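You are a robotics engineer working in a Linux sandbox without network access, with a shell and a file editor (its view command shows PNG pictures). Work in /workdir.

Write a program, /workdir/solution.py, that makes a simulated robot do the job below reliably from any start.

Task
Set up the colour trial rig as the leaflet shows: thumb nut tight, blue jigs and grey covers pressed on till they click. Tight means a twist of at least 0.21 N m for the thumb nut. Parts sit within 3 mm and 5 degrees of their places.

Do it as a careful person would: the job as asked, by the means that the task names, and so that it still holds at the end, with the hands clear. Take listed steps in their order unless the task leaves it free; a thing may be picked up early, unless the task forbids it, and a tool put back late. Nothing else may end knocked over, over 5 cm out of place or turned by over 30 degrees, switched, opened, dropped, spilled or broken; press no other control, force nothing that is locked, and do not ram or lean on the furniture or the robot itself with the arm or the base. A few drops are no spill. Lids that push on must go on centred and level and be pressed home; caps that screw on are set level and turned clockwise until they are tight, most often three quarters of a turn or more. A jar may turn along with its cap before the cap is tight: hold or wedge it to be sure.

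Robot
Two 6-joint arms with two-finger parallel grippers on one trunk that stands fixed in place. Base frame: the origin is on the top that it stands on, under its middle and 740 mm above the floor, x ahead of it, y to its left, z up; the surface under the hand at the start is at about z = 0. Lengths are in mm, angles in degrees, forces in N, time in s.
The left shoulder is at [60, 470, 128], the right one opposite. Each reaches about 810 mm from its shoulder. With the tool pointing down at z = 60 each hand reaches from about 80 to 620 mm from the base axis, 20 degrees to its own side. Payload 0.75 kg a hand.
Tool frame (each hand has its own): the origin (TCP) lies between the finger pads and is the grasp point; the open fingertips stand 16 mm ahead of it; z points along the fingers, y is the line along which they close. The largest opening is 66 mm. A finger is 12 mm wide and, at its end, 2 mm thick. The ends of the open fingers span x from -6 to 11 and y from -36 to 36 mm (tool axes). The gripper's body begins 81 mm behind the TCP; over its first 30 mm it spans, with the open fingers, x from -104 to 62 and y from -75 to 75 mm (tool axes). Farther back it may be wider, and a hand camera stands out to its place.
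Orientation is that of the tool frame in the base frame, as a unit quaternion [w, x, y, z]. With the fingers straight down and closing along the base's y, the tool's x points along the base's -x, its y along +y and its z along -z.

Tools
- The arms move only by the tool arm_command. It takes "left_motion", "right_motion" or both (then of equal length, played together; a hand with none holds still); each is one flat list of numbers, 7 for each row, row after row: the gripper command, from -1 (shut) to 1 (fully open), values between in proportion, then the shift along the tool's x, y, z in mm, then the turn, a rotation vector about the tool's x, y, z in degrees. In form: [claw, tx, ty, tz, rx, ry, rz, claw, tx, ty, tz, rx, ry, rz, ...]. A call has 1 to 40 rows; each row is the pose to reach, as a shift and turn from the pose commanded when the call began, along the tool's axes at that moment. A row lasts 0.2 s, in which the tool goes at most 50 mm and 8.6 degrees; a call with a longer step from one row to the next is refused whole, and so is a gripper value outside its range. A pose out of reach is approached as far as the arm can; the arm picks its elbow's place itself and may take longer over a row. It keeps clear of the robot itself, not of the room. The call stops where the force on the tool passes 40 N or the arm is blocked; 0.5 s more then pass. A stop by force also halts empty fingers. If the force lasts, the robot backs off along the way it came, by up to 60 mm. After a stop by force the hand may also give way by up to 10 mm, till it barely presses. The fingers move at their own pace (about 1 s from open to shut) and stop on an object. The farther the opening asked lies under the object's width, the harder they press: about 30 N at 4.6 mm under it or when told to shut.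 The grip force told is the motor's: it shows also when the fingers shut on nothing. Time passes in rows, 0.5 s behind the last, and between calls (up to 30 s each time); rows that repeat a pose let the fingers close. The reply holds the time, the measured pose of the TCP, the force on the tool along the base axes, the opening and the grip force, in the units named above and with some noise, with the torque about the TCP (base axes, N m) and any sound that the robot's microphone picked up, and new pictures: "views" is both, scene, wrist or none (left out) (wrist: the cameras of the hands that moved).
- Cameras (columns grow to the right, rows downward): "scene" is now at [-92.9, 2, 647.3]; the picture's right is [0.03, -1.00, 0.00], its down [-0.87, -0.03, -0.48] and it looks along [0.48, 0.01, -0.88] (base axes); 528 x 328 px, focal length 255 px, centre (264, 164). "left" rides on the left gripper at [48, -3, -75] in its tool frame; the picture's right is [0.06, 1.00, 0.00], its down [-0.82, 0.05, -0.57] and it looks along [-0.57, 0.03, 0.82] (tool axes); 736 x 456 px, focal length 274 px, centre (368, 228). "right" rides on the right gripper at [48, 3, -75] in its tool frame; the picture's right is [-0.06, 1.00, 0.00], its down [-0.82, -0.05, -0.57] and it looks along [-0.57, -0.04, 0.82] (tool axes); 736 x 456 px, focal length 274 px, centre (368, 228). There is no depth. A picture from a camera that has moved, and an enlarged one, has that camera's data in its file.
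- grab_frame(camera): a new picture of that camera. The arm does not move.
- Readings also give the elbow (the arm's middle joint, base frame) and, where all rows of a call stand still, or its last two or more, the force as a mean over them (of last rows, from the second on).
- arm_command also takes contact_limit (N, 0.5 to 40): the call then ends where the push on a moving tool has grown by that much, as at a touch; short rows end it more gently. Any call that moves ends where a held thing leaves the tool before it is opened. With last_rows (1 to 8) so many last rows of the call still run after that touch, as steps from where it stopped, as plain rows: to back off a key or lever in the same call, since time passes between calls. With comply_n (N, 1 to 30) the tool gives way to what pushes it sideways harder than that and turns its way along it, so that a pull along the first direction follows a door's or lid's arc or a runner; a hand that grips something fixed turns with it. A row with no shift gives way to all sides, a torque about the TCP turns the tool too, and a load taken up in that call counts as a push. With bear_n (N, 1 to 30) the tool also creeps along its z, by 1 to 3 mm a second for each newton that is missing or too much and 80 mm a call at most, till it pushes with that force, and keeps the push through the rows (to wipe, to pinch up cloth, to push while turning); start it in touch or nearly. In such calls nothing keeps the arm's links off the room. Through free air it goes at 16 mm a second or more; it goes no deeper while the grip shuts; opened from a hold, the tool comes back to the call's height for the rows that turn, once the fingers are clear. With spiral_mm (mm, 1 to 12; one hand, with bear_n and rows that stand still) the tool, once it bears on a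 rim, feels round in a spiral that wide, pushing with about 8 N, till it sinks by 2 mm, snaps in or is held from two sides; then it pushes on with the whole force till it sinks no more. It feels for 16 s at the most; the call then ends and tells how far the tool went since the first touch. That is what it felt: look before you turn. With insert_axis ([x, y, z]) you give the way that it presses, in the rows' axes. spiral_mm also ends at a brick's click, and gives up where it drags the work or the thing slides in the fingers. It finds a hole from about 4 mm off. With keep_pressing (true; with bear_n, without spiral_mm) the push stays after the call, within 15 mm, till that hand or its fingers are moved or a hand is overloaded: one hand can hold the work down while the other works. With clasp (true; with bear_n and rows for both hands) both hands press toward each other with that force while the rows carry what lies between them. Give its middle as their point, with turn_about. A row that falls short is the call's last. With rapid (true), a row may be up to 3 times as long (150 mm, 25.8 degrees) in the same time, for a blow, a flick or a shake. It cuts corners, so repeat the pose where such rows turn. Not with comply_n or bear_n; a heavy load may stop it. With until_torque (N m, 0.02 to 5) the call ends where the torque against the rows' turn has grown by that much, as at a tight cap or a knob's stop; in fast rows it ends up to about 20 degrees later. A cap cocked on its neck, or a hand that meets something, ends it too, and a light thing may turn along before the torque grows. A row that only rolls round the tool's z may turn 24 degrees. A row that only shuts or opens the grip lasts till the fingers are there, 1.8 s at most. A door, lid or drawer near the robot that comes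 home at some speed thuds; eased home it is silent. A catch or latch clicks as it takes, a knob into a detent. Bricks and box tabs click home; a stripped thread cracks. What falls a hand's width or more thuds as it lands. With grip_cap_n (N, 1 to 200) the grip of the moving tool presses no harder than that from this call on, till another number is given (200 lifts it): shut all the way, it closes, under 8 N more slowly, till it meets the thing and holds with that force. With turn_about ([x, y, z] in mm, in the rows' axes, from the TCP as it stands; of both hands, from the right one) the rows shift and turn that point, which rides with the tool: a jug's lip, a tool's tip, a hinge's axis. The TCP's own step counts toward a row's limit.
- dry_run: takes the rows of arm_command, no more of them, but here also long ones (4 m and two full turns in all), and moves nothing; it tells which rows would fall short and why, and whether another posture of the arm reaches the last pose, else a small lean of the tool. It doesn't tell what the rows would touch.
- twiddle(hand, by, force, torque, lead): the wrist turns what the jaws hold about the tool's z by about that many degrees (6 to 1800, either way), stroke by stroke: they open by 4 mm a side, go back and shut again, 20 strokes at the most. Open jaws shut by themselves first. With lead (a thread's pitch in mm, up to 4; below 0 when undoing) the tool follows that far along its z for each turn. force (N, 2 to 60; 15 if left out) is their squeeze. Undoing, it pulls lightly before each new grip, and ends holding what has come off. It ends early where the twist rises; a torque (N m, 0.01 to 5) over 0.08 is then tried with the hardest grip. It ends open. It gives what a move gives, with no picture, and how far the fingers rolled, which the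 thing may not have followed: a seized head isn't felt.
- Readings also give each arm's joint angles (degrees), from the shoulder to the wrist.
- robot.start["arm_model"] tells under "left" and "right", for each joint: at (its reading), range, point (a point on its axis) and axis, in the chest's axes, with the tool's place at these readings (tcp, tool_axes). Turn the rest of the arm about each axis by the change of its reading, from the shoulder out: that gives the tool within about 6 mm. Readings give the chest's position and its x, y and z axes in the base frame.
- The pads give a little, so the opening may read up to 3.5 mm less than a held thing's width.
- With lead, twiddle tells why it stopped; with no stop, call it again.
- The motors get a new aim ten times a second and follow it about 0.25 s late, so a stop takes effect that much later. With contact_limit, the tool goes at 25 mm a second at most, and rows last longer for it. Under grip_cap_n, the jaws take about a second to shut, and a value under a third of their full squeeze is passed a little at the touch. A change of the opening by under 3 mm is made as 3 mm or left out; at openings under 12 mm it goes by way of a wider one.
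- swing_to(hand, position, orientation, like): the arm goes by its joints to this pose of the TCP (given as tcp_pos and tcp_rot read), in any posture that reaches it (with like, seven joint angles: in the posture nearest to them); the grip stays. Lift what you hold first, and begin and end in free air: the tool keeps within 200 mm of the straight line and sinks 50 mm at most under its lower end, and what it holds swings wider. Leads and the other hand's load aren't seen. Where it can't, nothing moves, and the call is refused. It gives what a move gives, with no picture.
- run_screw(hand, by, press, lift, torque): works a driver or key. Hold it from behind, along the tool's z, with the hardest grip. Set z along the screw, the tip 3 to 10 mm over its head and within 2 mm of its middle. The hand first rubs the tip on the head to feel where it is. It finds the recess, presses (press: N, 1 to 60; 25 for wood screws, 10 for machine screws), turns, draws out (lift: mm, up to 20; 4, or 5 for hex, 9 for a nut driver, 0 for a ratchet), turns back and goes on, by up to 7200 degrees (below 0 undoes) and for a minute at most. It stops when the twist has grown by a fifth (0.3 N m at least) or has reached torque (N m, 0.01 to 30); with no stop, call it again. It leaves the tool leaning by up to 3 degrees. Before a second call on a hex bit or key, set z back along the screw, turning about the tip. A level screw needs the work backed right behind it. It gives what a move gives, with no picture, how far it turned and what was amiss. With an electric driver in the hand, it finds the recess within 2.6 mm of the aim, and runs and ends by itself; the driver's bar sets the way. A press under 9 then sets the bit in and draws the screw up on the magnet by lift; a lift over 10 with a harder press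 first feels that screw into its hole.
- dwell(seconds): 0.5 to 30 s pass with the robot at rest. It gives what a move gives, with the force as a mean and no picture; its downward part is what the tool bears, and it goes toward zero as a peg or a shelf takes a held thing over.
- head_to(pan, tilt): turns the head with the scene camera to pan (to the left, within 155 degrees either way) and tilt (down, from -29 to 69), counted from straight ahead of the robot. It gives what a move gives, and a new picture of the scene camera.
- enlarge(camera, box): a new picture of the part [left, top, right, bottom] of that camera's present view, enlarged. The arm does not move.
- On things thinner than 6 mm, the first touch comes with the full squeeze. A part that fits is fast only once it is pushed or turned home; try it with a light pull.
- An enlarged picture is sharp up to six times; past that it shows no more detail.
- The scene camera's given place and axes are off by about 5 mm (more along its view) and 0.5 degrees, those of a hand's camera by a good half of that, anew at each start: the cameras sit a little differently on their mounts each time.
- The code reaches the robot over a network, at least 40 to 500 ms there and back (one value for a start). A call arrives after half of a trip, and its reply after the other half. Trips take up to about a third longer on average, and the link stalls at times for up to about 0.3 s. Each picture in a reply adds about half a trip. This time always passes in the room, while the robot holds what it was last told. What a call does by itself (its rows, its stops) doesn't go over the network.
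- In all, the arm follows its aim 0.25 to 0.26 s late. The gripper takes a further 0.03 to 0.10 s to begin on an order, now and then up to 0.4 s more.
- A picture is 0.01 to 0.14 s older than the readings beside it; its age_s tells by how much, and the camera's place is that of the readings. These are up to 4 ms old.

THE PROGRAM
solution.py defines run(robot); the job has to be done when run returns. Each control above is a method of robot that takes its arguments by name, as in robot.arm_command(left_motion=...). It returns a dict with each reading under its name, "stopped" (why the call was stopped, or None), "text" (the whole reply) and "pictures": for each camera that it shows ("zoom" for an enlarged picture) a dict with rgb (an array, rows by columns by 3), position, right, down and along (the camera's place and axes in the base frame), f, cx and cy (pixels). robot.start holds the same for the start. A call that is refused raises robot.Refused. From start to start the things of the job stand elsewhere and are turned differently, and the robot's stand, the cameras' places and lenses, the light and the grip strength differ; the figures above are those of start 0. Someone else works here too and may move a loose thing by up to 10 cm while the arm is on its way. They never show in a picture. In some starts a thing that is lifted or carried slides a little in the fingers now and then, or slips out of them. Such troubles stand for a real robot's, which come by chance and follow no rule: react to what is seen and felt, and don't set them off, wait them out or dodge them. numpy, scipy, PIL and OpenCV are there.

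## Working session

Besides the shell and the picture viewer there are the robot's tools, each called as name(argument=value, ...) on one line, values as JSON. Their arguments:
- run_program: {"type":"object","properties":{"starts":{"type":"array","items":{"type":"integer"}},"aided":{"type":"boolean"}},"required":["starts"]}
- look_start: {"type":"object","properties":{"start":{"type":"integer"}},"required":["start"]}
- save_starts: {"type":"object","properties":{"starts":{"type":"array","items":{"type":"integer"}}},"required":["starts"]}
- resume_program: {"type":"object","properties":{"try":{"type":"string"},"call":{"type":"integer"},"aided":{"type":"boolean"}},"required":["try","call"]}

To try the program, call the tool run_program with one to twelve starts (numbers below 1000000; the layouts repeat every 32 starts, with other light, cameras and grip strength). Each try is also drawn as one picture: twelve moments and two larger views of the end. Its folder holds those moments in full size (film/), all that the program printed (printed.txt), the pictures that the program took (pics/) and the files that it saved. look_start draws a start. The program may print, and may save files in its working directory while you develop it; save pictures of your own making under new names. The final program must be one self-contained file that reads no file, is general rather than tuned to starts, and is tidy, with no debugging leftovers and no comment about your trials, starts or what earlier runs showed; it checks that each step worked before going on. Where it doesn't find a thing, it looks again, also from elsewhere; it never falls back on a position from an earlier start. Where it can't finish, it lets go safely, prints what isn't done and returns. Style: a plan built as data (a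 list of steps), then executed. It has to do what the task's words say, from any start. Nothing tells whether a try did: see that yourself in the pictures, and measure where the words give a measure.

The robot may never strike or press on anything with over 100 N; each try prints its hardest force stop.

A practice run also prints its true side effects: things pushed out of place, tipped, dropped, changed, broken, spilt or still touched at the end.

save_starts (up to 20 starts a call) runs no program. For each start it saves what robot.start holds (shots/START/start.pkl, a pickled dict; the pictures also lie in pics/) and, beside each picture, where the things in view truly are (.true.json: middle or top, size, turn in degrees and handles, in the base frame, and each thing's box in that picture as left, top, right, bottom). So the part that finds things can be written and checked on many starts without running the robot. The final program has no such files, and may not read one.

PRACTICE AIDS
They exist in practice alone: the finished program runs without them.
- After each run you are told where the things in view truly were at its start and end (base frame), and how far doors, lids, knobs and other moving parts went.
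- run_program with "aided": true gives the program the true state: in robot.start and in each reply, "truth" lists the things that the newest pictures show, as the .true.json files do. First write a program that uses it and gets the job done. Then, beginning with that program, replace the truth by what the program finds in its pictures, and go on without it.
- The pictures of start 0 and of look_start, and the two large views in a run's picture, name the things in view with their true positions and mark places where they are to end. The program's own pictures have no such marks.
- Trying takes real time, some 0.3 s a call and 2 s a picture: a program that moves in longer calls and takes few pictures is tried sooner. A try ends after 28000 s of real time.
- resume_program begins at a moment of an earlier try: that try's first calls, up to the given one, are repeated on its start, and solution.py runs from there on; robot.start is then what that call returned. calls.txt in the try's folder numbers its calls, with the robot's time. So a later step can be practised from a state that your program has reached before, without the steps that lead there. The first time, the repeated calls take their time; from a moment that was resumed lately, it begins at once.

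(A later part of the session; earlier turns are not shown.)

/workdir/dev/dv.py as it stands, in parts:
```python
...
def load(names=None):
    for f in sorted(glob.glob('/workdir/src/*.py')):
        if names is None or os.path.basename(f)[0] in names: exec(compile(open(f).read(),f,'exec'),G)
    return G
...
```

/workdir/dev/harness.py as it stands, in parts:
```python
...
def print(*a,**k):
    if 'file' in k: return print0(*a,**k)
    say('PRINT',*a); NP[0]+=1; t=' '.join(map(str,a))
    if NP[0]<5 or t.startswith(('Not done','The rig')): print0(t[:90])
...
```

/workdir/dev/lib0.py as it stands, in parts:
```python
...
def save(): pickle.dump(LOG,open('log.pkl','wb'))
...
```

```bash
cd /workdir; cat src/l_plan.py dev/harness.py dev/tr.sh dev/n1.py dev/dv.py dev/build.py
```

```text
# --------------------------------------------------------------------------
# The plan
# --------------------------------------------------------------------------

CORNERS = dict(zip(("far left", "near left", "far right", "near right"), PINS))
ATTEMPTS = 6
Step = collections.namedtuple("Step", "title action seat")


def find_rig(cell, _):
    """Folds the arms away and looks over the table, from other angles too if the base does not show."""
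    for arm in cell.arms:
        arm.sweep([cell.parking(arm)])
    for pan in (0, -20, 20):
        cell.survey(pan)
        if cell.rig:
            return
    raise Trouble("the base is not to be seen")


def calibrate(cell, _):
    for arm in reversed(cell.arms):
        if not arm.calibrated:
            cell.calibrate(arm)
    if not all(arm.calibrated for arm in cell.arms):
        raise Trouble("the hands' cameras do not find the base")
    cell.park()
    cell.align_scene()


def make_room(cell, _):
    """Moves aside the parts that the growing rig would shut in."""
    for _ in range(6):
        move = clearing(cell, hemmed_in(cell))
        if move is None:
            return
        carry_out(cell, move)


def stand_clear(cell, _):
    cell.park()


def make_seats():
    def four(name, kind, height, catches, rest=0.0, hosts=(None,) * 4):
        return [Seat("%s %s" % (corner, name), kind, shift(*at, height) @ rz(-90), catches, rest, host)
                for (corner, at), host in zip(CORNERS.items(), hosts)]

    jigs = four("jig", JIG, 80.3, (30.7,), 0.7)
    return [Seat("drive wheel", WHEEL, shift(z=30), (62, 25)), *four("spindle", SPINDLE, 30, (22,)),
            Seat("spray shield", SHIELD, shift(z=55), (56, 37, 26)), Seat("thumb nut", NUT, shift(z=74), (18,), 7.5),
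            *four("cone", CONE, 57.3, (54, 23)), *jigs, *four("cover", COVER, 151.6, (29,), 3, jigs)]


def make_plan(seats):
    base = Seat("base", BASE, np.eye(4), ())
    fastening = {NUT: [("run down", run_down), ("tighten", tighten)],
                 JIG: [("turn", turn_round), ("press home", press_home)],
                 COVER: [("press home", press_home), ("turn", turn_round)]}
    plan = [Step("find the base", find_rig, base), Step("calibrate the hands", calibrate, base),
            Step("make room round the base", make_room, base)]
    plan += [Step("%s the %s" % (verb, seat.name), action, seat)
             for seat in seats for verb, action in [("put on", put_on)] + fastening.get(seat.kind, [])]
    return plan + [Step("take the hands clear", stand_clear, base)]


def recover(cell):
    """Brings the hands to safety after a trouble, and looks at the table anew."""
    for _ in range(3):
        try:
            make_safe(cell)
            cell.survey()
            return
        except (Trouble, cell.robot.Refused) as trouble:
            print("While recovering:", trouble)


def run(robot):
    seats = make_seats()
    cell, plan, failures = Cell(robot, seats), make_plan(seats), collections.Counter()
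    while True:
        undone = [step for step in plan if step.action not in step.seat.done]
        if not undone or failures[undone[0]] == ATTEMPTS:
            break
        step = undone[0]
        try:
            step.action(cell, step.seat)
            step.seat.done.add(step.action)
        except (Trouble, robot.Refused) as trouble:
            print("Could not %s: %s." % (step.title, trouble))
            failures[step] += 1
            recover(cell)
    print("Not done: %s." % "; ".join(step.title for step in undone) if undone else "The rig is set up.")
import pickle,os,time,base64,zlib,sys,re,traceback
np.set_printoptions(precision=2,suppress=True,linewidth=190)
LOG=[]; OUT=open('trace.txt','w'); NCALL=[0]; T00=time.process_time()
def say(*a): print('[%d]'%NCALL[0],*a,file=OUT,flush=True)
class Proxy:
    def __init__(s,r): s.r=r; s.start=r.start; s.Refused=r.Refused; s.truth={}
    def __getattr__(s,n):
        f=getattr(s.r,n)
        def g(**k):
            NCALL[0]+=1; o=f(**k)
            extra={x:o[x] for x in o if not(x.startswith(('left','right','chest','head')) or x in('text','pictures','clock','stopped','truth','taken','stops so far'))}
            if n!='enlarge' and (o.get('stopped') or extra) or 'out of reach' in o['text']: say('   !!',n,o.get('stopped'),extra,'OOR' if 'out of reach' in o['text'] else '')
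            if n in('twiddle',) or re.search('click|thud|sound|crack',o['text']): say('   TEXT',' | '.join(l for l in o['text'].split('\n') if not l.startswith(('left_','right_','chest','head ','truth')))[:600])
            if o.get('truth'): TRUTH[:]=o['truth']
            return o
        return g
TRUTH=[]
def short(T):
    return '(%.1f %.1f %.1f | tilt %.1f yaw %.1f)'%(*T[:3,3],angle_between(T[:3,2],UP),heading(T[:3,0]))
def overlay(tag,view,items):
    im=view.rgb.copy()
    for shape,T,col in items:
        P=outline(shape,T,view,3.0)[0]
        for u,v in view.project(apply(T,P)): im[int(v),int(u)]=col
    cv2.putText(im,'%d %s'%(NCALL[0],tag),(3,14),0,0.5,(255,255,0),1,cv2.LINE_AA)
    cv2.imwrite('v_%04d_%s.jpg'%(NCALL[0],tag.replace(' ','_')),im[...,::-1],[cv2.IMWRITE_JPEG_QUALITY,88])
def wrapm(cls,name):
    def deco(h):
        f=getattr(cls,name); setattr(cls,name,lambda s,*a,**k:h(f,s,*a,**k))
    return deco
def wrapf(name):
    def deco(h):
        if name in globals(): f=globals()[name]; globals()[name]=lambda *a,**k:h(f,*a,**k)
    return deco
@wrapm(Arm,'follow')
def _(f,s,path,*a,**k):
    try: f(s,path,*a,**k)
    finally:
        G=s.tool(path[-1]); P=s.pose; e=to_twist(inv(G)@P)
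        say('  %s n=%d to'%(s.name[0],len(path)),G[:3,3].round(1),'err',(P[:3,3]-G[:3,3]).round(1),'%.1fdeg'%np.linalg.norm(e[3:]),'F',s.force.round(0),'Mz %.2f'%s.moment[2],'w %.1f'%s.width,k.get('push',''))
MOT=[]
@wrapm(Arm,'send')
def _(f,s,aims,*a,**k):
    c=s.command; j=s.joints; r=False
    try: f(s,aims,*a,**k); r=True
    finally: MOT.append(dict(call=NCALL[0],arm=s.name,step=inv(c)@aims[-1],j0=j,j=s.joints,ok=r,stand=s.stand,force=s.force,n=len(aims),load=s.load and s.load.thing.kind.name,clock=s.reply['clock']))
@wrapm(Arm,'learn')
def _(f,s,goal,lead,travel):
    MOT[-1].update(goal=goal-s.offsets,lead=lead,travel=travel); f(s,goal,lead,travel)
@wrapm(Arm,'set_opening')
def _(f,s,o,*a,**k):
    P=s.pose; r=f(s,o,*a,**k); say('  open %.1f -> %.1f  %.0fN moved'%(o,s.width,s.squeeze),(s.pose[:3,3]-P[:3,3]).round(1)); return r
def listing(s): return [(t.kind.name,t.T,t.seat and t.seat.name,t.merit,t.seen_close) for t in s.things]
@wrapm(Cell,'view')
def _(f,s,arm):
    v=f(s,arm); LOG.append(dict(call=NCALL[0],arm=arm.name,jpg=cv2.imencode('.png',v.rgb)[1],T=v.T,f=v.f,c=v.c,tool=arm.pose,width=arm.width,load=arm.load and (arm.load.thing.kind.name,arm.load.grip),things=listing(s),truth=list(TRUTH),upset=[k.name for k in s.upset])); return v
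@wrapm(Cell,'take_stock')
def _(f,s,view,centre=None,radius=np.inf):
    before={t:t.middle for t in s.things}; t0=time.process_time(); r=f(s,view,centre,radius)
    L=[t for t in s.loose() if centre is None or t not in before or np.linalg.norm(t.middle-centre)<radius]
    say(' stock %.1fs'%(time.process_time()-t0),'; '.join('%s %.2f %s t%.0f %s'%(t.kind.name.split()[-1],t.merit,t.middle.round().astype(int),angle_between(t.T[:3,2],UP),'d%.1f'%np.linalg.norm(t.middle-before[t]) if t in before else 'NEW') for t in L),*['GONE '+t.kind.name for t in before if t not in s.things])
    overlay('stock',view,[(t.shape,t.T,(0,255,0) if t.merit else (255,0,0)) for t in L])
    if centre is None: LOG.append(dict(call=NCALL[0],arm='scene',jpg=cv2.imencode('.jpg',view.rgb,[cv2.IMWRITE_JPEG_QUALITY,97])[1],T=view.T,f=view.f,c=view.c,things=listing(s),upset=[k.name for k in s.upset]))
    return r
@wrapm(Cell,'refit')
def _(f,s,thing,view,*a,**k):
    F=f(s,thing,view,*a,**k); say(' refit',thing.kind.name,'%.2f n=%d'%(F.support,F.count),short(F.T),'moved',(apply(F.T,thing.shape.centre)-thing.middle).round(1)); overlay('refit',view,[(thing.shape,F.T,(0,255,0))]); return F
@wrapm(Cell,'check_grip')
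def _(f,s,arm,view,*a,**k):
    g=arm.load.grip
    try: F=f(s,arm,view,*a,**k)
    except Trouble: overlay('gripfail',view,[(arm.load.shape,arm.pose@g,(255,0,0))]); raise
    say(' grip %.2f n=%d'%(F.support,F.count),'change',to_twist(arm.load.grip@inv(g)).round(1)); sc,view.screens=view.screens,[]; overlay('grip',view,[(arm.load.shape,F.T,(0,255,0))]); view.screens=sc; return F
@wrapm(Cell,'drift')
def _(f,s,view,*a,**k):
    D=f(s,view,*a,**k); say(' drift',to_twist(inv(s.rig.T)@D@s.rig.T).round(2)); return D
@wrapf('next_move')
def _(f,*a,**k):
    t0=time.process_time(); m=f(*a,**k); say('MOVE %.1fs'%(time.process_time()-t0),m.thing.kind.name,m.thing.middle.round(),m.pick.arm.name,'final' if m.final else 'to %s'%short(m.put.place),'cost %.1f grasp %d'%(m.cost,m.thing.kind.grasps.index(m.pick.grasp)),'open',m.pick.opening,m.put.opening,m.pick.empty.round(0),m.put.loaded.round(0)); return m
@wrapf('carry_out')
def _(f,cell,m):
    if not m.final: say('CARRY',m.thing.kind.name,m.pick.arm.name,'grasp',m.thing.kind.grasps.index(m.pick.grasp),short(m.pick.place),'to',short(m.put.place))
    return f(cell,m)
@wrapf('inspect')
def _(f,cell,seat,*a,**k):
    r=f(cell,seat,*a,**k); say('INSPECT',seat.name,r[0].round(1),[(t['centre'],t['yaw'],t['tilt']) for t in truly(seat.kind.name,seat.thing.middle) if np.linalg.norm(t['centre']-seat.thing.middle)<25]); return r
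KINDS={k.name:k for k in list(globals().values()) if isinstance(k,Kind)}
def snapshot(cell,tag,extra=None):
    st=dict(call=NCALL[0],arms=[{k:v for k,v in a.__dict__.items() if k not in('robot','reply','load')} for a in cell.arms],things=listing(cell),clutter=cell.clutter.astype('f2'),at=cell.at_work and cell.at_work.name,upset=[k.name for k in cell.upset],scene_error=cell.scene_error,extra=extra)
    pickle.dump(st,open('state_%04d_%s.pkl'%(NCALL[0],tag.replace(' ','_')),'wb')); say('== state',tag,'cpu %.0f'%(time.process_time()-T00))
def restore(robot,st,seats):
    cell=Cell.__new__(Cell); cell.robot=robot; cell.arms=[]; cell.sightings=[]; cell.scene=None
    for d in st['arms']: a=Arm.__new__(Arm); a.__dict__.update(d); a.robot=robot; a.load=None; cell.arms.append(a)
    cell.things=[]
    for n,T,seat,merit,close in st['things']:
        t=Thing(KINDS[n],T,merit); t.seen_close=close; cell.things.append(t)
        if seat: t.seat=next(x for x in seats if x.name==seat); t.seat.thing=t
    cell.rig=next(t for t in cell.things if t.kind is BASE); cell.clutter=st['clutter'].astype(float); cell.at_work=next((a for a in cell.arms if a.name==st['at']),None); NCALL[0]=st['call']
    cell.upset={KINDS[n] for n in st['upset']}; cell.scene_error=st['scene_error']
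    return cell
def finish(): pickle.dump(MOT,open('mot.pkl','wb')); pickle.dump(LOG,open('log.pkl','wb')); OUT.flush()
STATE=None
def truly(name,near=None):
    L=[t for t in TRUTH if name in t['name']]
    if near is not None: L=sorted(L,key=lambda t:np.linalg.norm(np.array(t['centre'])[:len(near)]-near))[:1]
    return [{k:v for k,v in t.items() if k not in('name','box')} for t in L]

def wrap_step(name):
    f=globals()[name]
    def g(cell,seat):
        say('STEP',name,seat.name,'cpu %.0f'%(time.process_time()-T00))
        try: f(cell,seat)
        except Exception as e: say('TROUBLE',e,'@',[(x.name,x.lineno) for x in traceback.extract_tb(e.__traceback__) if x.name not in('_','<lambda>','g')][-4:]); raise
        if 0: say('  TRUE',[(t['centre'],t['yaw'],t['tilt'],t['foot_top_z']) for t in truly(seat.kind.name,seat.thing.middle) if np.linalg.norm(t['centre']-seat.thing.middle)<25])
    globals()[name]=g
for n in 'find_rig calibrate make_room put_on run_down tighten turn_round press_home check_rig stand_clear'.split():
    if n in globals(): wrap_step(n)
run0=run; print0=print; NP=[0]
def print(*a,**k):
    if 'file' in k: return print0(*a,**k)
    say('PRINT',*a); NP[0]+=1; t=' '.join(map(str,a))
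    if NP[0]<5 or t.startswith(('Not done','The rig')): print0(t[:90])
def run(robot):
    try: run0(Proxy(robot))
    except Exception: say('CRASH',traceback.format_exc()); print0(traceback.format_exc()[-300:])
    finish()
#!/bin/bash
# tr.sh RUN [from-pattern] : short trace
sed -n "/${2:-STEP}/,\$p" /workdir/runs/$1/trace.txt | grep -E "${3:-STEP|MOVE|INSPECT|TROUBLE|!!|TRUE|TEXT}" | cut -c1-${4:-170}
import sys; sys.path.insert(0,'/workdir/dev')
from dv import *; globals().update(load())
def views(run):
    out=[]
    for d in pickle.load(open('/workdir/runs/%s/log.pkl'%run,'rb')):
        v=View(dict(rgb=cv2.imdecode(d['jpg'],1),f=d['f'],cx=d['c'][0],cy=d['c'][1]),d['T']); v.d=d
        if 'tool' in d:
            class A: pose=d['tool']; mount=inv(d['tool'])@d['T']; width=d['width']; calibrated=True
            v.blocked=hand_view(A,dict(rgb=v.rgb,f=v.f,cx=v.c[0],cy=v.c[1])).blocked
        out.append(v)
    return out
if __name__=='__main__':
    np.set_printoptions(precision=2,suppress=True)
    V=views('023_start0')[1:4]; g=inv(NUT.grasps[0].T); ims=[]
    for r in (14.8,14.4,14.2,14.0):
        sh=Shape([turned([(r,0),(r,15.2)],'brass')],[circle(4.4,15.2),circle(r-.1,15.2)])
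        for v in V:
            F=fit(sh,v.d['tool']@g,[v],(2,.6,2,1,3,1),(12,8,6,4,3,3),frame=v.d['tool']); print(r,'%.2f'%F.support,to_twist(inv(v.d['tool'])@F.T@inv(g)))
        ims.append(draw(v,sh,F.T,k=4)[130*4:250*4,310*4:440*4])
    sheet([ims[0],ims[2]],2)
import pickle,sys,glob,os,time
G={}
def load(names=None):
    for f in sorted(glob.glob('/workdir/src/*.py')):
        if names is None or os.path.basename(f)[0] in names: exec(compile(open(f).read(),f,'exec'),G)
    return G
def draw(view,shape,T,im=None,col=(0,255,0),k=1,others=()):
    cv2=G['cv2']; np=G['np']
    if im is None: im=cv2.resize(view.rgb,None,fx=k,fy=k,interpolation=cv2.INTER_CUBIC)
    P,n,a,b=G['outline'](shape,T,view,3.0/k,others)
    for u,v in view.project(G['apply'](T,P))*k: im[int(v),int(u)]=col
    return im
def sheet(ims,cols,out='/tmp/m1.png',scale=1.0):
    cv2=G['cv2']; np=G['np']
    h=max(i.shape[0] for i in ims); w=max(i.shape[1] for i in ims)
    M=np.zeros((h*((len(ims)+cols-1)//cols),w*cols,3),'u1')
    for k,i in enumerate(ims): M[(k//cols)*h:(k//cols)*h+i.shape[0],(k%cols)*w:(k%cols)*w+i.shape[1]]=i
    if scale!=1: M=cv2.resize(M,None,fx=scale,fy=scale,interpolation=cv2.INTER_AREA)
    cv2.imwrite(out,M[...,::-1])
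def text(im,s,at=(3,14),col=(255,255,0)):
    G['cv2'].putText(im,s,at,0,0.45,col,1,G['cv2'].LINE_AA); return im
def plot(series,w=520,h=300,title=''):
    """series: list of (x,y,colour,join)"""
    cv2=G['cv2']; np=G['np']; im=np.full((h,w,3),255,'u1')
    X=np.concatenate([s[0] for s in series]); Y=np.concatenate([s[1] for s in series]); x0,x1,y0,y1=X.min(),X.max(),Y.min(),Y.max()
    f=lambda x,y:(int(30+(x-x0)/(x1-x0+1e-9)*(w-40)),int(h-15-(y-y0)/(y1-y0+1e-9)*(h-35)))
    if y0<0<y1: cv2.line(im,f(x0,0),f(x1,0),(200,200,200))
    for x,y,c,j in series:
        P=[f(a,b) for a,b in zip(x,y)]
        for p in P: cv2.circle(im,p,2,c,-1)
        if j:
            for p,q in zip(P,P[1:]): cv2.line(im,p,q,c,1,cv2.LINE_AA)
    text(im,f'{title} x {x0:.2f}..{x1:.2f} y {y0:.2f}..{y1:.2f}',col=(0,0,0)); return im
import sys,glob,os
# build.py LETTERS [extra.py ...] -> solution.py
letters=sys.argv[1]
parts=[open(f).read() for f in sorted(glob.glob('/workdir/src/*.py')) if letters=='all' or os.path.basename(f)[0] in letters]
parts+=[open(f).read() for f in sys.argv[2:]]
s=''.join(p.rstrip('\n')+'\n\n\n' for p in parts).rstrip('\n')+'\n'
compile(s,'solution.py','exec'); open('/workdir/solution.py','w').write(s); print(len(s.split('\n')),'lines')
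```

```bash
cd /workdir; ls runs/028_start0 | grep -v '^v_' | head; ls runs/028_start0/film; dev/tr.sh 028_start0 "STEP put_on far left jig" "STEP|INSPECT|TROUBLE|!!|MOVE|CARRY" 150 | head -90
```

```text
calls.txt
film
film.png
log.pkl
mot.pkl
pics
printed.txt
solution.py
trace.txt
00_0s.png
01_67s.png
02_179s.png
03_275s.png
04_430s.png
05_829s.png
06_988s.png
07_1330s.png
08_1615s.png
09_1879s.png
10_2276s.png
11_2292s.png
[371] STEP put_on far left jig cpu 66
[371] MOVE 1.1s trial jig [488. 388.   9.] left final cost 4.1 grasp 1 open 26.3 26.3 [ 28.  33.  82. -33.  86. -54.] [  34.   37.   58.   49.   96. -
[381]    !! arm_command stopped in row 5 (left hand): the held thing left the tool; the commanded pose is now the measured one {'stopped in row 5 (lef
[381] TROUBLE the left arm stopped: stopped in row 5 (left hand): the held thing left the tool; the commanded pose is now the measured one @ [('travel
[397] STEP put_on far left jig cpu 74
[397] MOVE 1.1s trial jig [ 507. -449.    9.] right final cost 3.6 grasp 1 open 26.3 26.3 [ 12.  51.  48. -20. 113. -33.] [ 46.  35.  62.  48.  62. -7
[416] INSPECT far left jig [ -0.3  -0.2   1.    0.7  -0.4 -75.1] [([381.0, 63.0, 131.0], -165.0, 0)]
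[416] STEP turn_round far left jig cpu 77
[418] INSPECT far left jig [ -0.4  -0.1   0.7   0.   -0.  -75. ] [([381.0, 63.0, 131.0], -165.0, 0)]
[428] INSPECT far left jig [-0.6 -0.1  0.7  0.1 -0.1 -0.2] [([381.0, 62.0, 131.0], -90.0, 0)]
[428] STEP press_home far left jig cpu 78
[431] INSPECT far left jig [ 0.3 -0.6  0.8  0.  -0.   0. ] [([381.0, 62.0, 131.0], -90.0, 0)]
[440]    !! arm_command None {'heard': 'snap'} 
[443] INSPECT far left jig [ 0.2 -0.3  0.1 -0.  -0.   0.4] [([381.0, 63.0, 130.0], -90.0, 0)]
[443] STEP put_on near left jig cpu 79
[443] MOVE 1.1s trial jig [ 425. -464.    8.] right final cost 4.4 grasp 1 open 26.3 26.3 [ 16.  28.  91. -25.  90. -37.] [ 78.  22.  83. -49.  49.  7
[465] INSPECT near left jig [   0.3   -0.4    2.1   -0.1   -0.7 -149.3] []
[465] STEP turn_round near left jig cpu 82
[468] INSPECT near left jig [   0.6   -0.1    0.7   -0.    -0.  -149. ] []
[476] INSPECT near left jig [ 0.4 -0.9  0.7  0.   0.1 -0.1] []
[476] STEP press_home near left jig cpu 84
[478] INSPECT near left jig [ 0.4 -0.5  0.8  0.1  0.   0.2] []
[486]    !! arm_command None {'heard': 'snap'} 
[489] INSPECT near left jig [ 0.6 -0.4  0.   0.1  0.1  0.2] []
[489] STEP put_on far right jig cpu 84
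[489] MOVE 0.9s trial jig [ 108. -179.    9.] right final cost 4.5 grasp 1 open 26.3 26.3 [ 52.   3. 130.  40.  66.  51.] [ 37.  31.  69.  51.  78. -9
[510] INSPECT far right jig [  2.2   1.1   0.9   1.4  -0.7 -59. ] [([381.0, -22.0, 131.0], -149.0, 0)]
[510] STEP turn_round far right jig cpu 87
[512] INSPECT far right jig [ -1.1   0.5   0.8   0.   -0.1 -58.8] [([381.0, -22.0, 131.0], -149.0, 0)]
[520] INSPECT far right jig [-0.6 -0.1  0.7  0.  -0.1 -0.2] [([381.0, -22.0, 131.0], -90.0, 0)]
[520] STEP press_home far right jig cpu 88
[522] INSPECT far right jig [-0.4 -0.4  0.8 -0.  -0.1  0. ] [([381.0, -22.0, 131.0], -90.0, 0)]
[542] INSPECT far right jig [-0.6 -0.2  1.  -0.1 -0.1 -0.2] [([381.0, -22.0, 131.0], -91.0, 0)]
[542] TROUBLE the far right jig has not clicked @ [('press_home', 2037)]
[558] STEP press_home far right jig cpu 93
[560] INSPECT far right jig [-0.4  0.3  1.  -0.  -0.  -0.6] [([381.0, -22.0, 131.0], -91.0, 0)]
[566]    !! arm_command None {'heard': 'snap'} 
[569] INSPECT far right jig [-0.5 -0.1 -0.   0.1 -0.  -1. ] [([381.0, -22.0, 130.0], -91.0, 0)]
[569] STEP put_on near right jig cpu 94
[569] MOVE 0.7s trial jig [476. 427.   9.] left final cost 4.7 grasp 1 open 26.3 26.3 [ 22.  33.  82. -30.  89. -49.] [ 80.  21.  83. -52.  61.  85.]
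[589] INSPECT near right jig [ -0.4  -1.6   0.9   0.3   2.5 163.9] [([295.0, -23.0, 131.0], 74.0, 0)]
[589] STEP turn_round near right jig cpu 96
[592] INSPECT near right jig [  0.1  -0.4   0.7   0.   -0.  163.9] [([295.0, -23.0, 131.0], 74.0, 0)]
[600] INSPECT near right jig [ 0.2 -0.1  0.6  0.  -0.   6.1] [([296.0, -22.0, 131.0], -84.0, 0)]
[602] INSPECT near right jig [-0.2  0.1  0.6  0.  -0.   6.2] [([296.0, -22.0, 131.0], -84.0, 0)]
[610] INSPECT near right jig [-0.7 -0.1  0.6  0.  -0.1  0.3] [([296.0, -21.0, 131.0], -90.0, 0)]
[610] STEP press_home near right jig cpu 99
[612] INSPECT near right jig [-0.8  0.5  0.7  0.  -0.1  0. ] [([296.0, -21.0, 131.0], -90.0, 0)]
[622]    !! arm_command None {'heard': 'snap'} 
[625] INSPECT near right jig [-0.6  0.5  0.   0.  -0.1  0. ] [([296.0, -22.0, 130.0], -90.0, 0)]
[625] STEP put_on far left cover cpu 100
[625] MOVE 2.5s primed cover [ 380. -432.   12.] right to (335.9 -211.1 4.7 | tilt 22.0 yaw -90.0) cost 8.2 grasp 9 open 40.58320137979413 40.58320137
[625] CARRY primed cover right grasp 9 (364.2 -434.1 12.5 | tilt 90.1 yaw 97.7) to (335.9 -211.1 4.7 | tilt 22.0 yaw -90.0)
[634]    !! arm_command stopped in row 16 (right hand): the held thing left the tool; the commanded pose is now the measured one {'stopped in row 16 (
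[634] TROUBLE the right arm stopped: stopped in row 16 (right hand): the held thing left the tool; the commanded pose is now the measured one @ [('tra
[650] STEP put_on far left cover cpu 107
[650] MOVE 2.4s primed cover [ 162. -253.   13.] right to (175.1 -208.1 4.7 | tilt 22.0 yaw -60.0) cost 7.6 grasp 9 open 40.58320137979413 40.58320137
[650] CARRY primed cover right grasp 9 (162.6 -269.0 12.6 | tilt 90.0 yaw -175.8) to (175.1 -208.1 4.7 | tilt 22.0 yaw -60.0)
[665] MOVE 0.1s primed cover [ 176. -208.   16.] left final cost 5.1 grasp 7 open 39.2 39.2 [ 87.  40.  67. -28.  39.  43.] [ 40.  13.  83.  34.  61. 
[687] INSPECT far left cover [ 1.4  0.2  1.6 -0.6  0.5  0. ] [([381.0, 62.0, 169.0], -90.0, 0)]
[687] STEP press_home far left cover cpu 113
[689] INSPECT far left cover [ 0.1 -0.9  2.9  0.   0.  -0. ] [([381.0, 62.0, 169.0], -90.0, 0)]
[694]    !! arm_command None {'heard': 'snap'} 
[697] INSPECT far left cover [ 0.4 -0.3 -0.1  0.1  0.  -0.5] [([381.0, 63.0, 168.0], -90.0, 0)]
[697] STEP turn_round far left cover cpu 114
[697] STEP put_on near left cover cpu 114
[697] MOVE 1.6s primed cover [ 326. -215.   13.] right to (335.1 -208.1 4.7 | tilt 22.0 yaw -60.0) cost 8.0 grasp 8 open 40.58320137979413 40.58320137
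[697] CARRY primed cover right grasp 8 (324.7 -199.3 12.6 | tilt 90.1 yaw 2.8) to (335.1 -208.1 4.7 | tilt 22.0 yaw -60.0)
[715] MOVE 0.2s primed cover [ 335. -208.   16.] right final cost 4.4 grasp 6 open 39.2 39.2 [  23.   10.  111.   33.   66. -113.] [ 61.  26.  59.  15
[773] TROUBLE the primed cover does not go on @ [('put_on', 1896), ('thread_on', 1864)]
[797] STEP put_on near left cover cpu 124
[797] MOVE 0.1s primed cover [ 334. -207.   15.] right final cost 4.6 grasp 4 open 39.2 39.2 [  30.    8.  110.   22.   64. -100.] [ 63.  36.  39.   9
[866] TROUBLE the primed cover does not go on @ [('put_on', 1896), ('thread_on', 1864)]
[890] STEP put_on near left cover cpu 130
[890] MOVE 0.1s primed cover [ 332. -207.   15.] right final cost 5.1 grasp 5 open 39.2 39.2 [ 22.  10. 112.  33.  66.  67.] [ 61.  25.  60.  15.  68.
[950] TROUBLE the primed cover does not go on @ [('put_on', 1896), ('thread_on', 1864)]
[974] STEP put_on near left cover cpu 134
[974] MOVE 0.1s primed cover [ 332. -206.   15.] right final cost 5.1 grasp 3 open 39.2 39.2 [ 60.  14.  88. -17.  89. -57.] [ 63.  34.  42.   9.  86.
[1028] TROUBLE the primed cover does not go on @ [('put_on', 1896), ('thread_on', 1864)]
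[1053] STEP put_on near left cover cpu 139
[1053] MOVE 0.1s primed cover [ 332. -207.   16.] right final cost 5.9 grasp 7 open 39.2 39.2 [  17.   14.  112.   42.   70. -123.] [ 59.  20.  72.  2
[1107] TROUBLE the primed cover does not go on @ [('put_on', 1896), ('thread_on', 1864)]
[1131] STEP put_on near left cover cpu 146
[1131] MOVE 0.1s primed cover [ 332. -206.   16.] right final cost 5.9 grasp 6 open 39.2 39.2 [  23.   10.  112.   33.   66. -112.] [ 61.  26.  59.  1
[1190] TROUBLE the primed cover does not go on @ [('put_on', 1896), ('thread_on', 1864)]
```

```bash
cd /workdir; cat > dev/yaws.py <<'E'
import pickle,sys,numpy as np
run=sys.argv[1]; last={}
for d in pickle.load(open('/workdir/runs/%s/log.pkl'%run,'rb')):
    for t in d.get('truth',[]):
        if ('jig' in t['name'] or 'cover' in t['name']) and t['centre'][2]>100:
            k=t['name']+str((np.array(t['centre'][:2])/40).round())
            if k not in last or abs(last[k]-t['yaw'])>1.5: print(d['call'],t['name'],t['centre'],t['yaw']); last[k]=t['yaw']
E
python3 dev/yaws.py 028_start0; ls runs/028_start0/v_0[4-7]* | tr '\n' ' ' | sed 's#runs/028_start0/##g'; cat dev/mont.py
```

```text
407 trial jig [378.0, 64.0, 187.0] -165.0
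409 trial jig [382.0, 63.0, 162.0] -166.0
428 trial jig [381.0, 62.0, 131.0] -90.0
500 trial jig [379.0, -21.0, 189.0] -150.0
502 trial jig [381.0, -22.0, 167.0] -150.0
520 trial jig [381.0, -22.0, 131.0] -90.0
572 trial jig [295.0, 62.0, 130.0] -119.0
580 trial jig [298.0, -22.0, 190.0] 74.0
600 trial jig [296.0, -22.0, 131.0] -84.0
610 trial jig [296.0, -21.0, 131.0] -90.0
678 primed cover [380.0, 62.0, 212.0] -90.0
725 primed cover [293.0, 59.0, 210.0] 91.0
900 primed cover [297.0, 62.0, 212.0] 90.0
984 primed cover [296.0, 60.0, 213.0] -90.0
1063 primed cover [294.0, 60.0, 211.0] 90.0
v_0404_grip.jpg v_0407_grip.jpg v_0409_grip.jpg v_0416_refit.jpg v_0418_refit.jpg v_0428_refit.jpg v_0431_refit.jpg v_0443_refit.jpg v_0446_stock.jpg v_0452_grip.jpg v_0455_grip.jpg v_0457_grip.jpg v_0465_refit.jpg v_0468_refit.jpg v_0476_refit.jpg v_0478_refit.jpg v_0489_refit.jpg v_0492_stock.jpg v_0497_grip.jpg v_0500_grip.jpg v_0502_grip.jpg v_0510_refit.jpg v_0512_refit.jpg v_0520_refit.jpg v_0522_refit.jpg v_0542_refit.jpg v_0558_stock.jpg v_0560_refit.jpg v_0569_refit.jpg v_0572_stock.jpg v_0577_grip.jpg v_0580_grip.jpg v_0582_grip.jpg v_0589_refit.jpg v_0592_refit.jpg v_0600_refit.jpg v_0602_refit.jpg v_0610_refit.jpg v_0612_refit.jpg v_0625_refit.jpg v_0627_stock.jpg v_0632_grip.jpg v_0650_stock.jpg v_0652_stock.jpg v_0657_grip.jpg v_0660_grip.jpg v_0665_stock.jpg v_0669_stock.jpg v_0675_grip.jpg v_0678_grip.jpg v_0678_refit.jpg v_0680_grip.jpg v_0680_refit.jpg v_0687_refit.jpg v_0689_refit.jpg v_0697_refit.jpg v_0700_stock.jpg v_0707_grip.jpg v_0710_grip.jpg v_0715_stock.jpg v_0717_stock.jpg v_0722_grip.jpg v_0725_grip.jpg v_0725_refit.jpg v_0727_grip.jpg v_0727_refit.jpg v_0777_grip.jpg v_0782_stock.jpg v_0797_stock.jpg v_0799_stock.jpg import sys
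from PIL import Image, ImageDraw
def mont(files,out,cols=2,rot=False,scale=1.0):
    ims=[Image.open(f).convert('RGB') for f in files]
    if rot: ims=[i.rotate(180) for i in ims]
    if scale!=1: ims=[i.resize((int(i.width*scale),int(i.height*scale)),Image.LANCZOS) for i in ims]
    w=max(i.width for i in ims); h=max(i.height for i in ims)
    rows=(len(ims)+cols-1)//cols
    M=Image.new('RGB',(w*cols,h*rows))
    d=ImageDraw.Draw(M)
    for k,i in enumerate(ims):
        M.paste(i,((k%cols)*w,(k//cols)*h)); d.text(((k%cols)*w+3,(k//cols)*h+3),files[k].split('/')[-1],fill=(255,255,0))
    M.save(out)
if __name__=='__main__':
    import argparse
    a=argparse.ArgumentParser(); a.add_argument('files',nargs='+'); a.add_argument('-o',default='/tmp/m.png'); a.add_argument('-c',type=int,default=2); a.add_argument('-r',action='store_true'); a.add_argument('-s',type=float,default=1.0)
    a=a.parse_args(); mont(a.files,a.o,a.c,a.r,a.s)
```

```bash
cd /workdir/runs/028_start0; python3 ../../dev/mont.py v_0489_refit.jpg v_0500_grip.jpg v_0502_grip.jpg v_0510_refit.jpg v_0512_refit.jpg v_0520_refit.jpg -c 2 -s 0.9; sed -n '/^\[489\]/,/^\[522\]/p' trace.txt | cut -c1-170
```

```text
[489]  drift [-0.13  0.29  0.73  0.08 -0.01 -0.12]
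[489]  refit trial jig 0.91 n=117 (295.0 61.4 80.8 | tilt 0.2 yaw -90.3) moved [-0.   0.   0.8]
[489] INSPECT near left jig [ 0.6 -0.4  0.   0.1  0.1  0.2] []
[489] STEP put_on far right jig cpu 84
[489] MOVE 0.9s trial jig [ 108. -179.    9.] right final cost 4.5 grasp 1 open 26.3 26.3 [ 52.   3. 130.  40.  66.  51.] [ 37.  31.  69.  51.  78. -92.]
[490]   l n=22 to [200. 520. 300.] err [-0.2  0.6  1.2] 0.1deg F [2. 1. 3.] Mz 0.01 w 38.0 
[491]   r n=19 to [ 131.4 -188.6   64. ] err [2.  1.8 0.2] 0.4deg F [1. 0. 3.] Mz 0.13 w 26.5 
[492]  stock 0.8s jig 0.83 [ 109 -179    8] t88 d0.5; cover 0.00 [ 161 -253   13] t90 d0.0
[493]   r n=3 to [ 125.1 -185.9   54.4] err [ 0.5 -0.2  0.3] 0.4deg F [ 1. -0.  2.] Mz 0.16 w 26.5 
[494]   r n=5 to [ 105.9 -178.1   27.5] err [-0.3 -0.8 -0.5] 0.3deg F [1. 0. 3.] Mz 0.13 w 26.5 
[495]   r n=5 to [  97.9 -174.9   16.4] err [0.1 0.1 0.2] 0.2deg F [1. 1. 2.] Mz 0.20 w 26.5 
[496]   open 0.0 -> 10.8  30N moved [-0.4  0.   0. ]
[497]  grip 0.93 n=66 change [-0.2  0.2 -0.2 -0.4 -0.4  0.4]
[498]   r n=5 to [  97.7 -174.7   46.6] err [ 0.1  0.2 -0.2] 0.5deg F [ 0.  1. -5.] Mz -0.16 w 10.8 
[499]   r n=29 to [384.1 -31.  178.5] err [-0.7  0.3 -1.1] 0.3deg F [-7. -5. -1.] Mz -0.08 w 10.8 
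[500]  grip 0.98 n=66 change [ 0.   0.1  0.1  0.  -0.2 -0. ]
[500]  drift [-0.54  0.05  0.25  0.06  0.33  0.08]
[501]   r n=5 to [384.5 -30.9 156. ] err [ 0.1 -0.  -0.6] 0.2deg F [ 1. -0.  2.] Mz 0.10 w 10.8 
[502]  grip 0.99 n=67 change [ 0.   0.  -0.1  0.1  0.   0.1]
[502]  drift [-0.23  0.18  0.5  -0.14  0.18  0.06]
[503]   r n=1 to [384.5 -30.3 156.5] err [1.1 0.6 2.7] 0.3deg F [ 6.  4. -0.] Mz 0.09 w 10.8 
[504]   r n=3 to [384.5 -30.3 152.5] err [-0.8 -1.  -1.5] 0.1deg F [1. 0. 2.] Mz 0.14 w 10.8 
[505]   r n=1 to [384.5 -30.3 152.5] err [0.3 0.3 0.1] 0.2deg F [-8. -6. -1.] Mz -0.08 w 10.8 
[506]   r n=6 to [384.5 -30.3 141.5] err [0.2 0.2 0.2] 0.3deg F [1. 0. 2.] Mz 0.13 w 10.5 
[507]   r n=7 to [384.5 -30.3 118.5] err [0.5 0.  1.6] 0.2deg F [ 0. -0.  3.] Mz 0.11 w 10.5 
[508]   open 26.3 -> 26.5  0N moved [-0.1  0.4 -1.2]
[509]   r n=8 to [407.8 -69.8 157.3] err [-0.7  0.9  0.3] 0.4deg F [ 1.  2. -4.] Mz -0.14 w 26.5 
[510]  drift [-0.22  0.22  0.58 -0.04  0.2   0.34]
[510]  refit trial jig 0.93 n=113 (381.3 -25.5 81.0 | tilt 1.4 yaw -149.1) moved [ 1.  -0.6 -0.3]
[510] INSPECT far right jig [  2.2   1.1   0.9   1.4  -0.7 -59. ] [([381.0, -22.0, 131.0], -149.0, 0)]
[510] STEP turn_round far right jig cpu 87
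[511]   r n=22 to [355.2 -38.7 240.5] err [ 0.5 -1.3  0.3] 0.5deg F [-2. -6. -5.] Mz 0.00 w 33.5 
[512]  drift [ 0.39  0.46  0.47  0.13 -0.12 -0.08]
[512]  refit trial jig 0.82 n=115 (380.4 -22.5 80.8 | tilt 0.2 yaw -149.2) moved [0.6 1.3 0.5]
[512] INSPECT far right jig [ -1.1   0.5   0.8   0.   -0.1 -58.8] [([381.0, -22.0, 131.0], -149.0, 0)]
[513]   r n=3 to [356.9 -36.5 229.1] err [-0.  -0.6  0.3] 0.2deg F [ 7. 10.  3.] Mz 0.00 w 33.5 
[514]   r n=5 to [362.  -33.5 195.6] err [-0.1  1.  -1.6] 0.2deg F [1. 2. 3.] Mz 0.03 w 33.5 
[515]   r n=5 to [364.1 -32.2 181.8] err [-0.2 -0.3 -0.2] 0.2deg F [1. 1. 3.] Mz 0.04 w 33.5 
[516]   open 0.0 -> 19.0  13N moved [ 0.3 -0.1 -0.8]
[517]   r n=12 to [380.3 -41.5 181.8] err [0.  0.3 0.8] 0.3deg F [-7. -8. -4.] Mz -0.04 w 19.0 
[518]   open 34.0 -> 34.0  0N moved [ 0.  -0.   0.4]
[519]   r n=7 to [380.5 -51.7 242.1] err [0.3 0.4 1.4] 0.2deg F [ -8. -10.  -5.] Mz -0.01 w 34.0 
[520]  drift [-0.16  0.24  0.63  0.08  0.09 -0.07]
[520]  refit trial jig 0.83 n=113 (379.6 -23.1 80.8 | tilt 0.3 yaw -90.7) moved [-0.7 -0.5  0.4]
[520] INSPECT far right jig [-0.6 -0.1  0.7  0.  -0.1 -0.2] [([381.0, -22.0, 131.0], -90.0, 0)]
[520] STEP press_home far right jig cpu 88
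[521]   r n=15 to [353.  -22.6 252.2] err [ 1.1 -0.  -1.3] 0.2deg F [2. 3. 1.] Mz 0.04 w 38.0 
[522]  drift [ 0.69  0.8   0.58  0.04 -0.03 -0.2 ]
```

View /tmp/m.png

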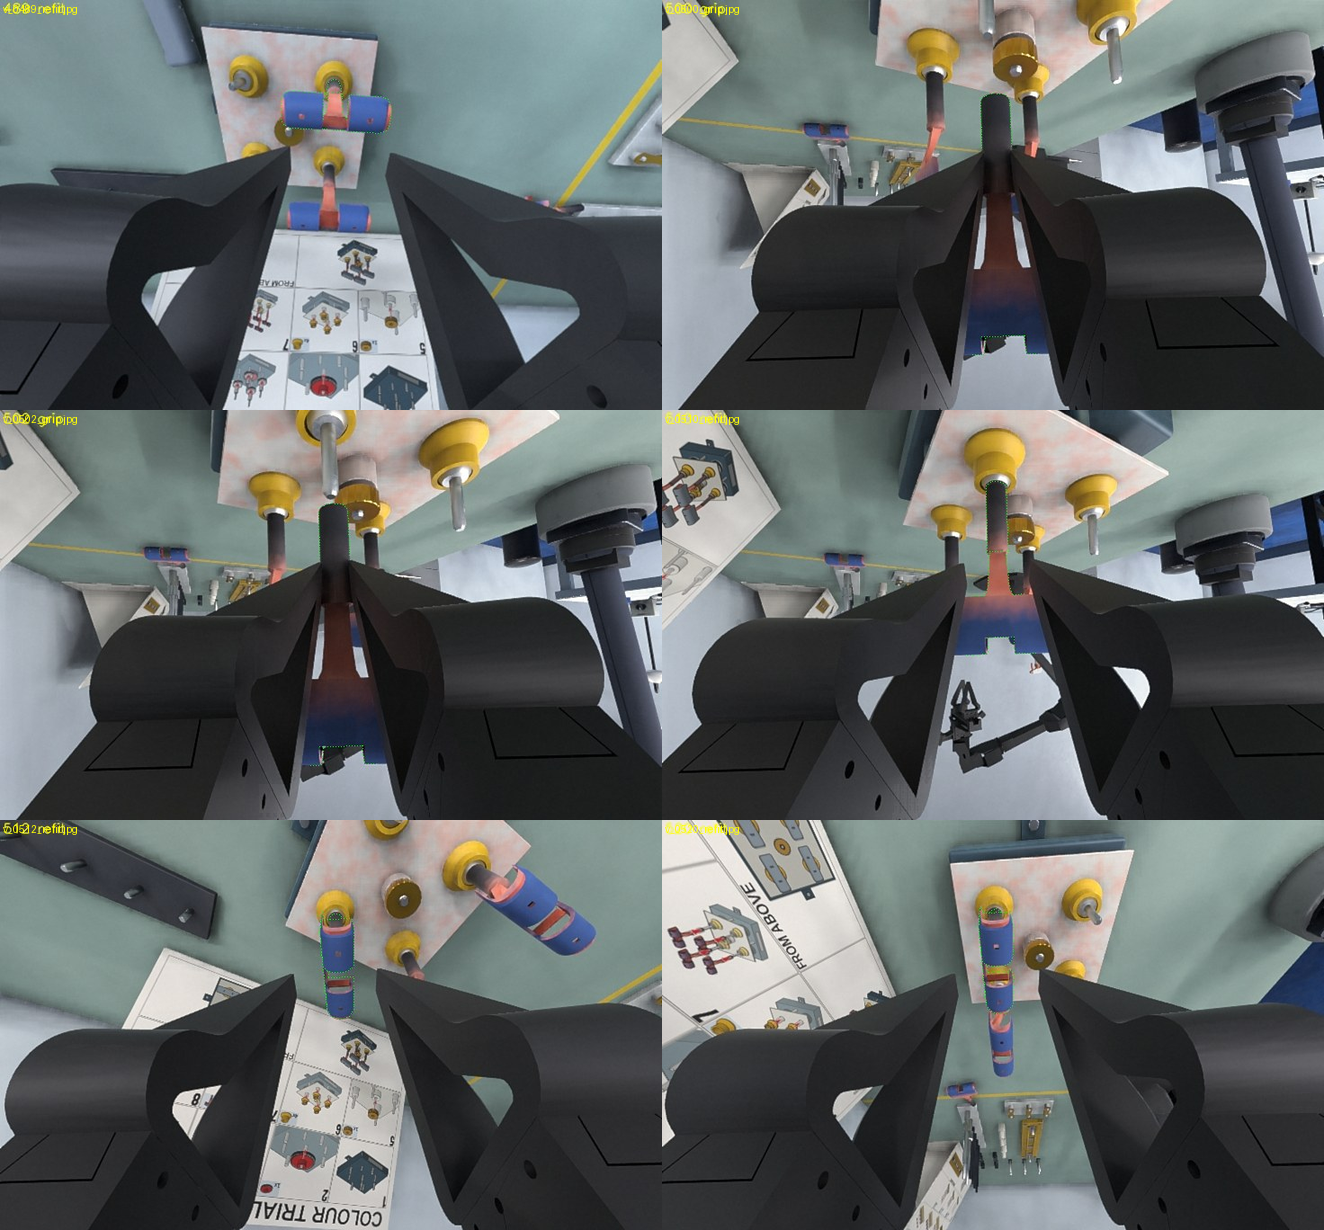

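```bash
cd /workdir/runs/028_start0; python3 ../../dev/mont.py v_0522_refit.jpg v_0542_refit.jpg v_0560_refit.jpg v_0569_refit.jpg -c 2 -s 0.9; sed -n '/^\[522\]/,/^\[572\]/p' trace.txt | cut -c1-170; python3 -c "
from PIL import Image
im=Image.open('v_0558_stock.jpg'); print(im.size); im.crop((800,300,1300,700)).save('/tmp/m2.png')"
```

```text
[522]  drift [ 0.69  0.8   0.58  0.04 -0.03 -0.2 ]
[522]  refit trial jig 0.87 n=129 (379.9 -22.8 81.0 | tilt 0.3 yaw -90.5) moved [0.2 0.4 0.7]
[522] INSPECT far right jig [-0.4 -0.4  0.8 -0.  -0.1  0. ] [([381.0, -22.0, 131.0], -90.0, 0)]
[523]   r n=3 to [356.6 -22.6 241.5] err [-1.   0.8 -0.2] 0.3deg F [ 7. 14.  5.] Mz -0.01 w 38.0 
[524]   r n=5 to [367.2 -22.7 212.4] err [-0.3 -0.5  2.7] 0.4deg F [ 5. 12.  3.] Mz -0.03 w 38.0 
[525]   r n=6 to [372.  -22.7 199.3] err [ 0.1  0.5 -2.7] 0.2deg F [1. 3. 3.] Mz -0.05 w 38.0 
[526]   r n=1 to [372.  -22.7 199.3] err [-0.1  0.1 -0.1] 0.1deg F [ 1.  3. -4.] Mz 0.01 w 38.0 
[527]   r n=4 to [373.  -22.7 195.4] err [-5.2  1.4 -3.6] 1.6deg F [4. 8. 3.] Mz -0.08 w 38.0 (0, 0, -5)
[528]   r n=5 to [373.  -22.7 195.4] err [-8.8  3.7 -5.1] 2.7deg F [2. 4. 1.] Mz -0.01 w 38.0 (0, 0, -8)
[529]   r n=6 to [373.  -22.7 195.4] err [-12.    4.5  -9.4] 3.8deg F [-1. -3. -0.] Mz -0.01 w 38.0 (0, 0, -11)
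[530]   r n=8 to [373.  -22.7 195.4] err [-15.7   4.6 -13.4] 5.0deg F [-1. -2. -1.] Mz 0.03 w 38.0 (0, 0, -14)
[531]   r n=10 to [373.  -22.7 195.4] err [-18.2   5.8 -18.5] 6.0deg F [1. 2. 1.] Mz -0.03 w 38.0 (0, 0, -17)
[532]   r n=11 to [373.  -22.7 195.4] err [-22.2   6.  -26.1] 7.5deg F [-3. -5. -3.] Mz 0.01 w 38.0 (0, 0, -20)
[533]   r n=14 to [373.  -22.7 195.4] err [-24.9   6.5 -35.8] 8.7deg F [-1. -2. -3.] Mz 0.00 w 38.0 (0, 0, -23)
[534]   r n=17 to [373.  -22.7 195.4] err [-28.    7.9 -45.7] 10.2deg F [ 3.  6. -1.] Mz 0.00 w 38.0 (0, 0, -26)
[535]   r n=21 to [373.  -22.7 195.4] err [-31.8   8.3 -51.1] 11.6deg F [ 4.  7. -0.] Mz -0.02 w 38.0 (0, 0, -29)
[536]   r n=23 to [373.  -22.7 195.4] err [-35.3   8.9 -55.9] 12.8deg F [ 3.  5. -2.] Mz 0.01 w 38.0 (0, 0, -32)
[537]   r n=25 to [373.  -22.7 195.4] err [-38.8   9.1 -63.2] 14.3deg F [ 1.  2. -4.] Mz -0.02 w 38.0 (0, 0, -35)
[538]   r n=27 to [373.  -22.7 195.4] err [-42.6   9.2 -67.2] 15.5deg F [ 1.  3. -3.] Mz 0.01 w 38.0 (0, 0, -38)
[539]   r n=29 to [373.  -22.7 195.4] err [-46.7   9.9 -71.4] 16.6deg F [ 2.  3. -3.] Mz 0.03 w 38.0 (0, 0, -41)
[540]   r n=32 to [372.  -22.7 199.3] err [0.8 0.9 3.9] 0.9deg F [3. 6. 1.] Mz 0.03 w 38.0 
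[541]   r n=7 to [352.7 -22.4 252.9] err [ 0.7 -0.2  0.5] 0.5deg F [ -5. -10.  -6.] Mz 0.03 w 38.0 
[542]  drift [ 0.52  0.71  0.43  0.05 -0.04 -0.14]
[542]  refit trial jig 0.86 n=129 (380.0 -22.6 81.0 | tilt 0.3 yaw -90.8) moved [0.5 0.7 0.6]
[542] INSPECT far right jig [-0.6 -0.2  1.  -0.1 -0.1 -0.2] [([381.0, -22.0, 131.0], -91.0, 0)]
[542] TROUBLE the far right jig has not clicked @ [('press_home', 2037)]
[542] PRINT Could not press home the far right jig: the far right jig has not clicked.
[544]   r n=1 to [353.4 -22.5 253.4] err [ 0.  -1.3  1. ] 0.3deg F [2. 5. 2.] Mz -0.03 w 38.0 
[545]   r n=25 to [ 200. -520.  300.] err [1.5 0.1 1. ] 0.4deg F [ 3. -1.  3.] Mz -0.02 w 38.0 
[558]  stock 3.6s jig 0.91 [476 427   9] t87 d0.0; cover 0.86 [ 161 -253   13] t90 d0.0; cover 0.83 [ 380 -432   12] t90 d0.0; cover 0.81 [ 257 -108   13] t90 d0.1; cover
[558] STEP press_home far right jig cpu 93
[559]   r n=28 to [349.  -22.5 251.1] err [-0.1  0.2  1.6] 0.4deg F [ -5. -10.  -5.] Mz 0.00 w 38.0 
[560]  drift [ 0.26  0.26  0.31  0.07 -0.01 -0.14]
[560]  refit trial jig 0.93 n=123 (380.2 -23.3 80.8 | tilt 0.3 yaw -91.1) moved [ 0.6 -0.3  0.3]
[560] INSPECT far right jig [-0.4  0.3  1.  -0.  -0.  -0.6] [([381.0, -22.0, 131.0], -91.0, 0)]
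[561]   r n=3 to [352.8 -22.8 239.9] err [-0.5 -0.6  0.7] 0.5deg F [ 8. 13.  5.] Mz -0.03 w 38.0 
[562]   r n=5 to [363.4 -23.  210.8] err [-0.1  0.2 -0.9] 0.2deg F [5. 8. 4.] Mz -0.04 w 38.0 
[563]   r n=5 to [368.1 -23.1 197.6] err [-0.2 -0.1 -0.1] 0.2deg F [1. 0. 3.] Mz -0.04 w 38.0 
[564]   r n=4 to [369.2 -23.1 193.8] err [-4.2  0.6 -1.4] 1.3deg F [4. 8. 6.] Mz -0.04 w 38.0 (0, 0, -5)
[565]   r n=4 to [369.2 -23.1 193.8] err [-5.6  0.1 -1.3] 2.1deg F [4. 7. 9.] Mz -0.02 w 38.2 (0, 0, -8)
[566]    !! arm_command None {'heard': 'snap'} 
[566]   r n=4 to [369.2 -23.1 193.8] err [-4.7  0.6 -2. ] 2.7deg F [-3. -8. 13.] Mz 0.01 w 38.5 (0, 0, -11)
[567]   r n=5 to [368.1 -23.1 197.6] err [0.1 0.1 1. ] 0.3deg F [ 1.  1. -3.] Mz 0.02 w 38.0 
[568]   r n=7 to [349.  -22.8 251.3] err [ 0.4 -0.3 -0.2] 0.1deg F [ -5. -11.  -6.] Mz 0.00 w 38.0 
[569]  drift [ 0.52  0.44  0.38  0.06  0.01 -0.16]
[569]  refit trial jig 0.90 n=121 (380.1 -23.0 79.9 | tilt 0.2 yaw -91.5) moved [-0.1  0.3  0.3]
[569] INSPECT far right jig [-0.5 -0.1 -0.   0.1 -0.  -1. ] [([381.0, -22.0, 130.0], -91.0, 0)]
[569] STEP put_on near right jig cpu 94
[569] MOVE 0.7s trial jig [476. 427.   9.] left final cost 4.7 grasp 1 open 26.3 26.3 [ 22.  33.  82. -30.  89. -49.] [ 80.  21.  83. -52.  61.  85.]
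[570]   r n=28 to [ 200. -520.  300.] err [-0.5 -0.1 -1. ] 0.5deg F [ 3. -1.  3.] Mz -0.04 w 38.0 
[571]   l n=20 to [480.9 402.9  64.1] err [1.2 0.6 0.3] 0.3deg F [2. 0. 4.] Mz 0.09 w 26.0 
[572]  stock 0.5s jig 0.84 [477 427   8] t88 d1.6
(2112, 1312)
```

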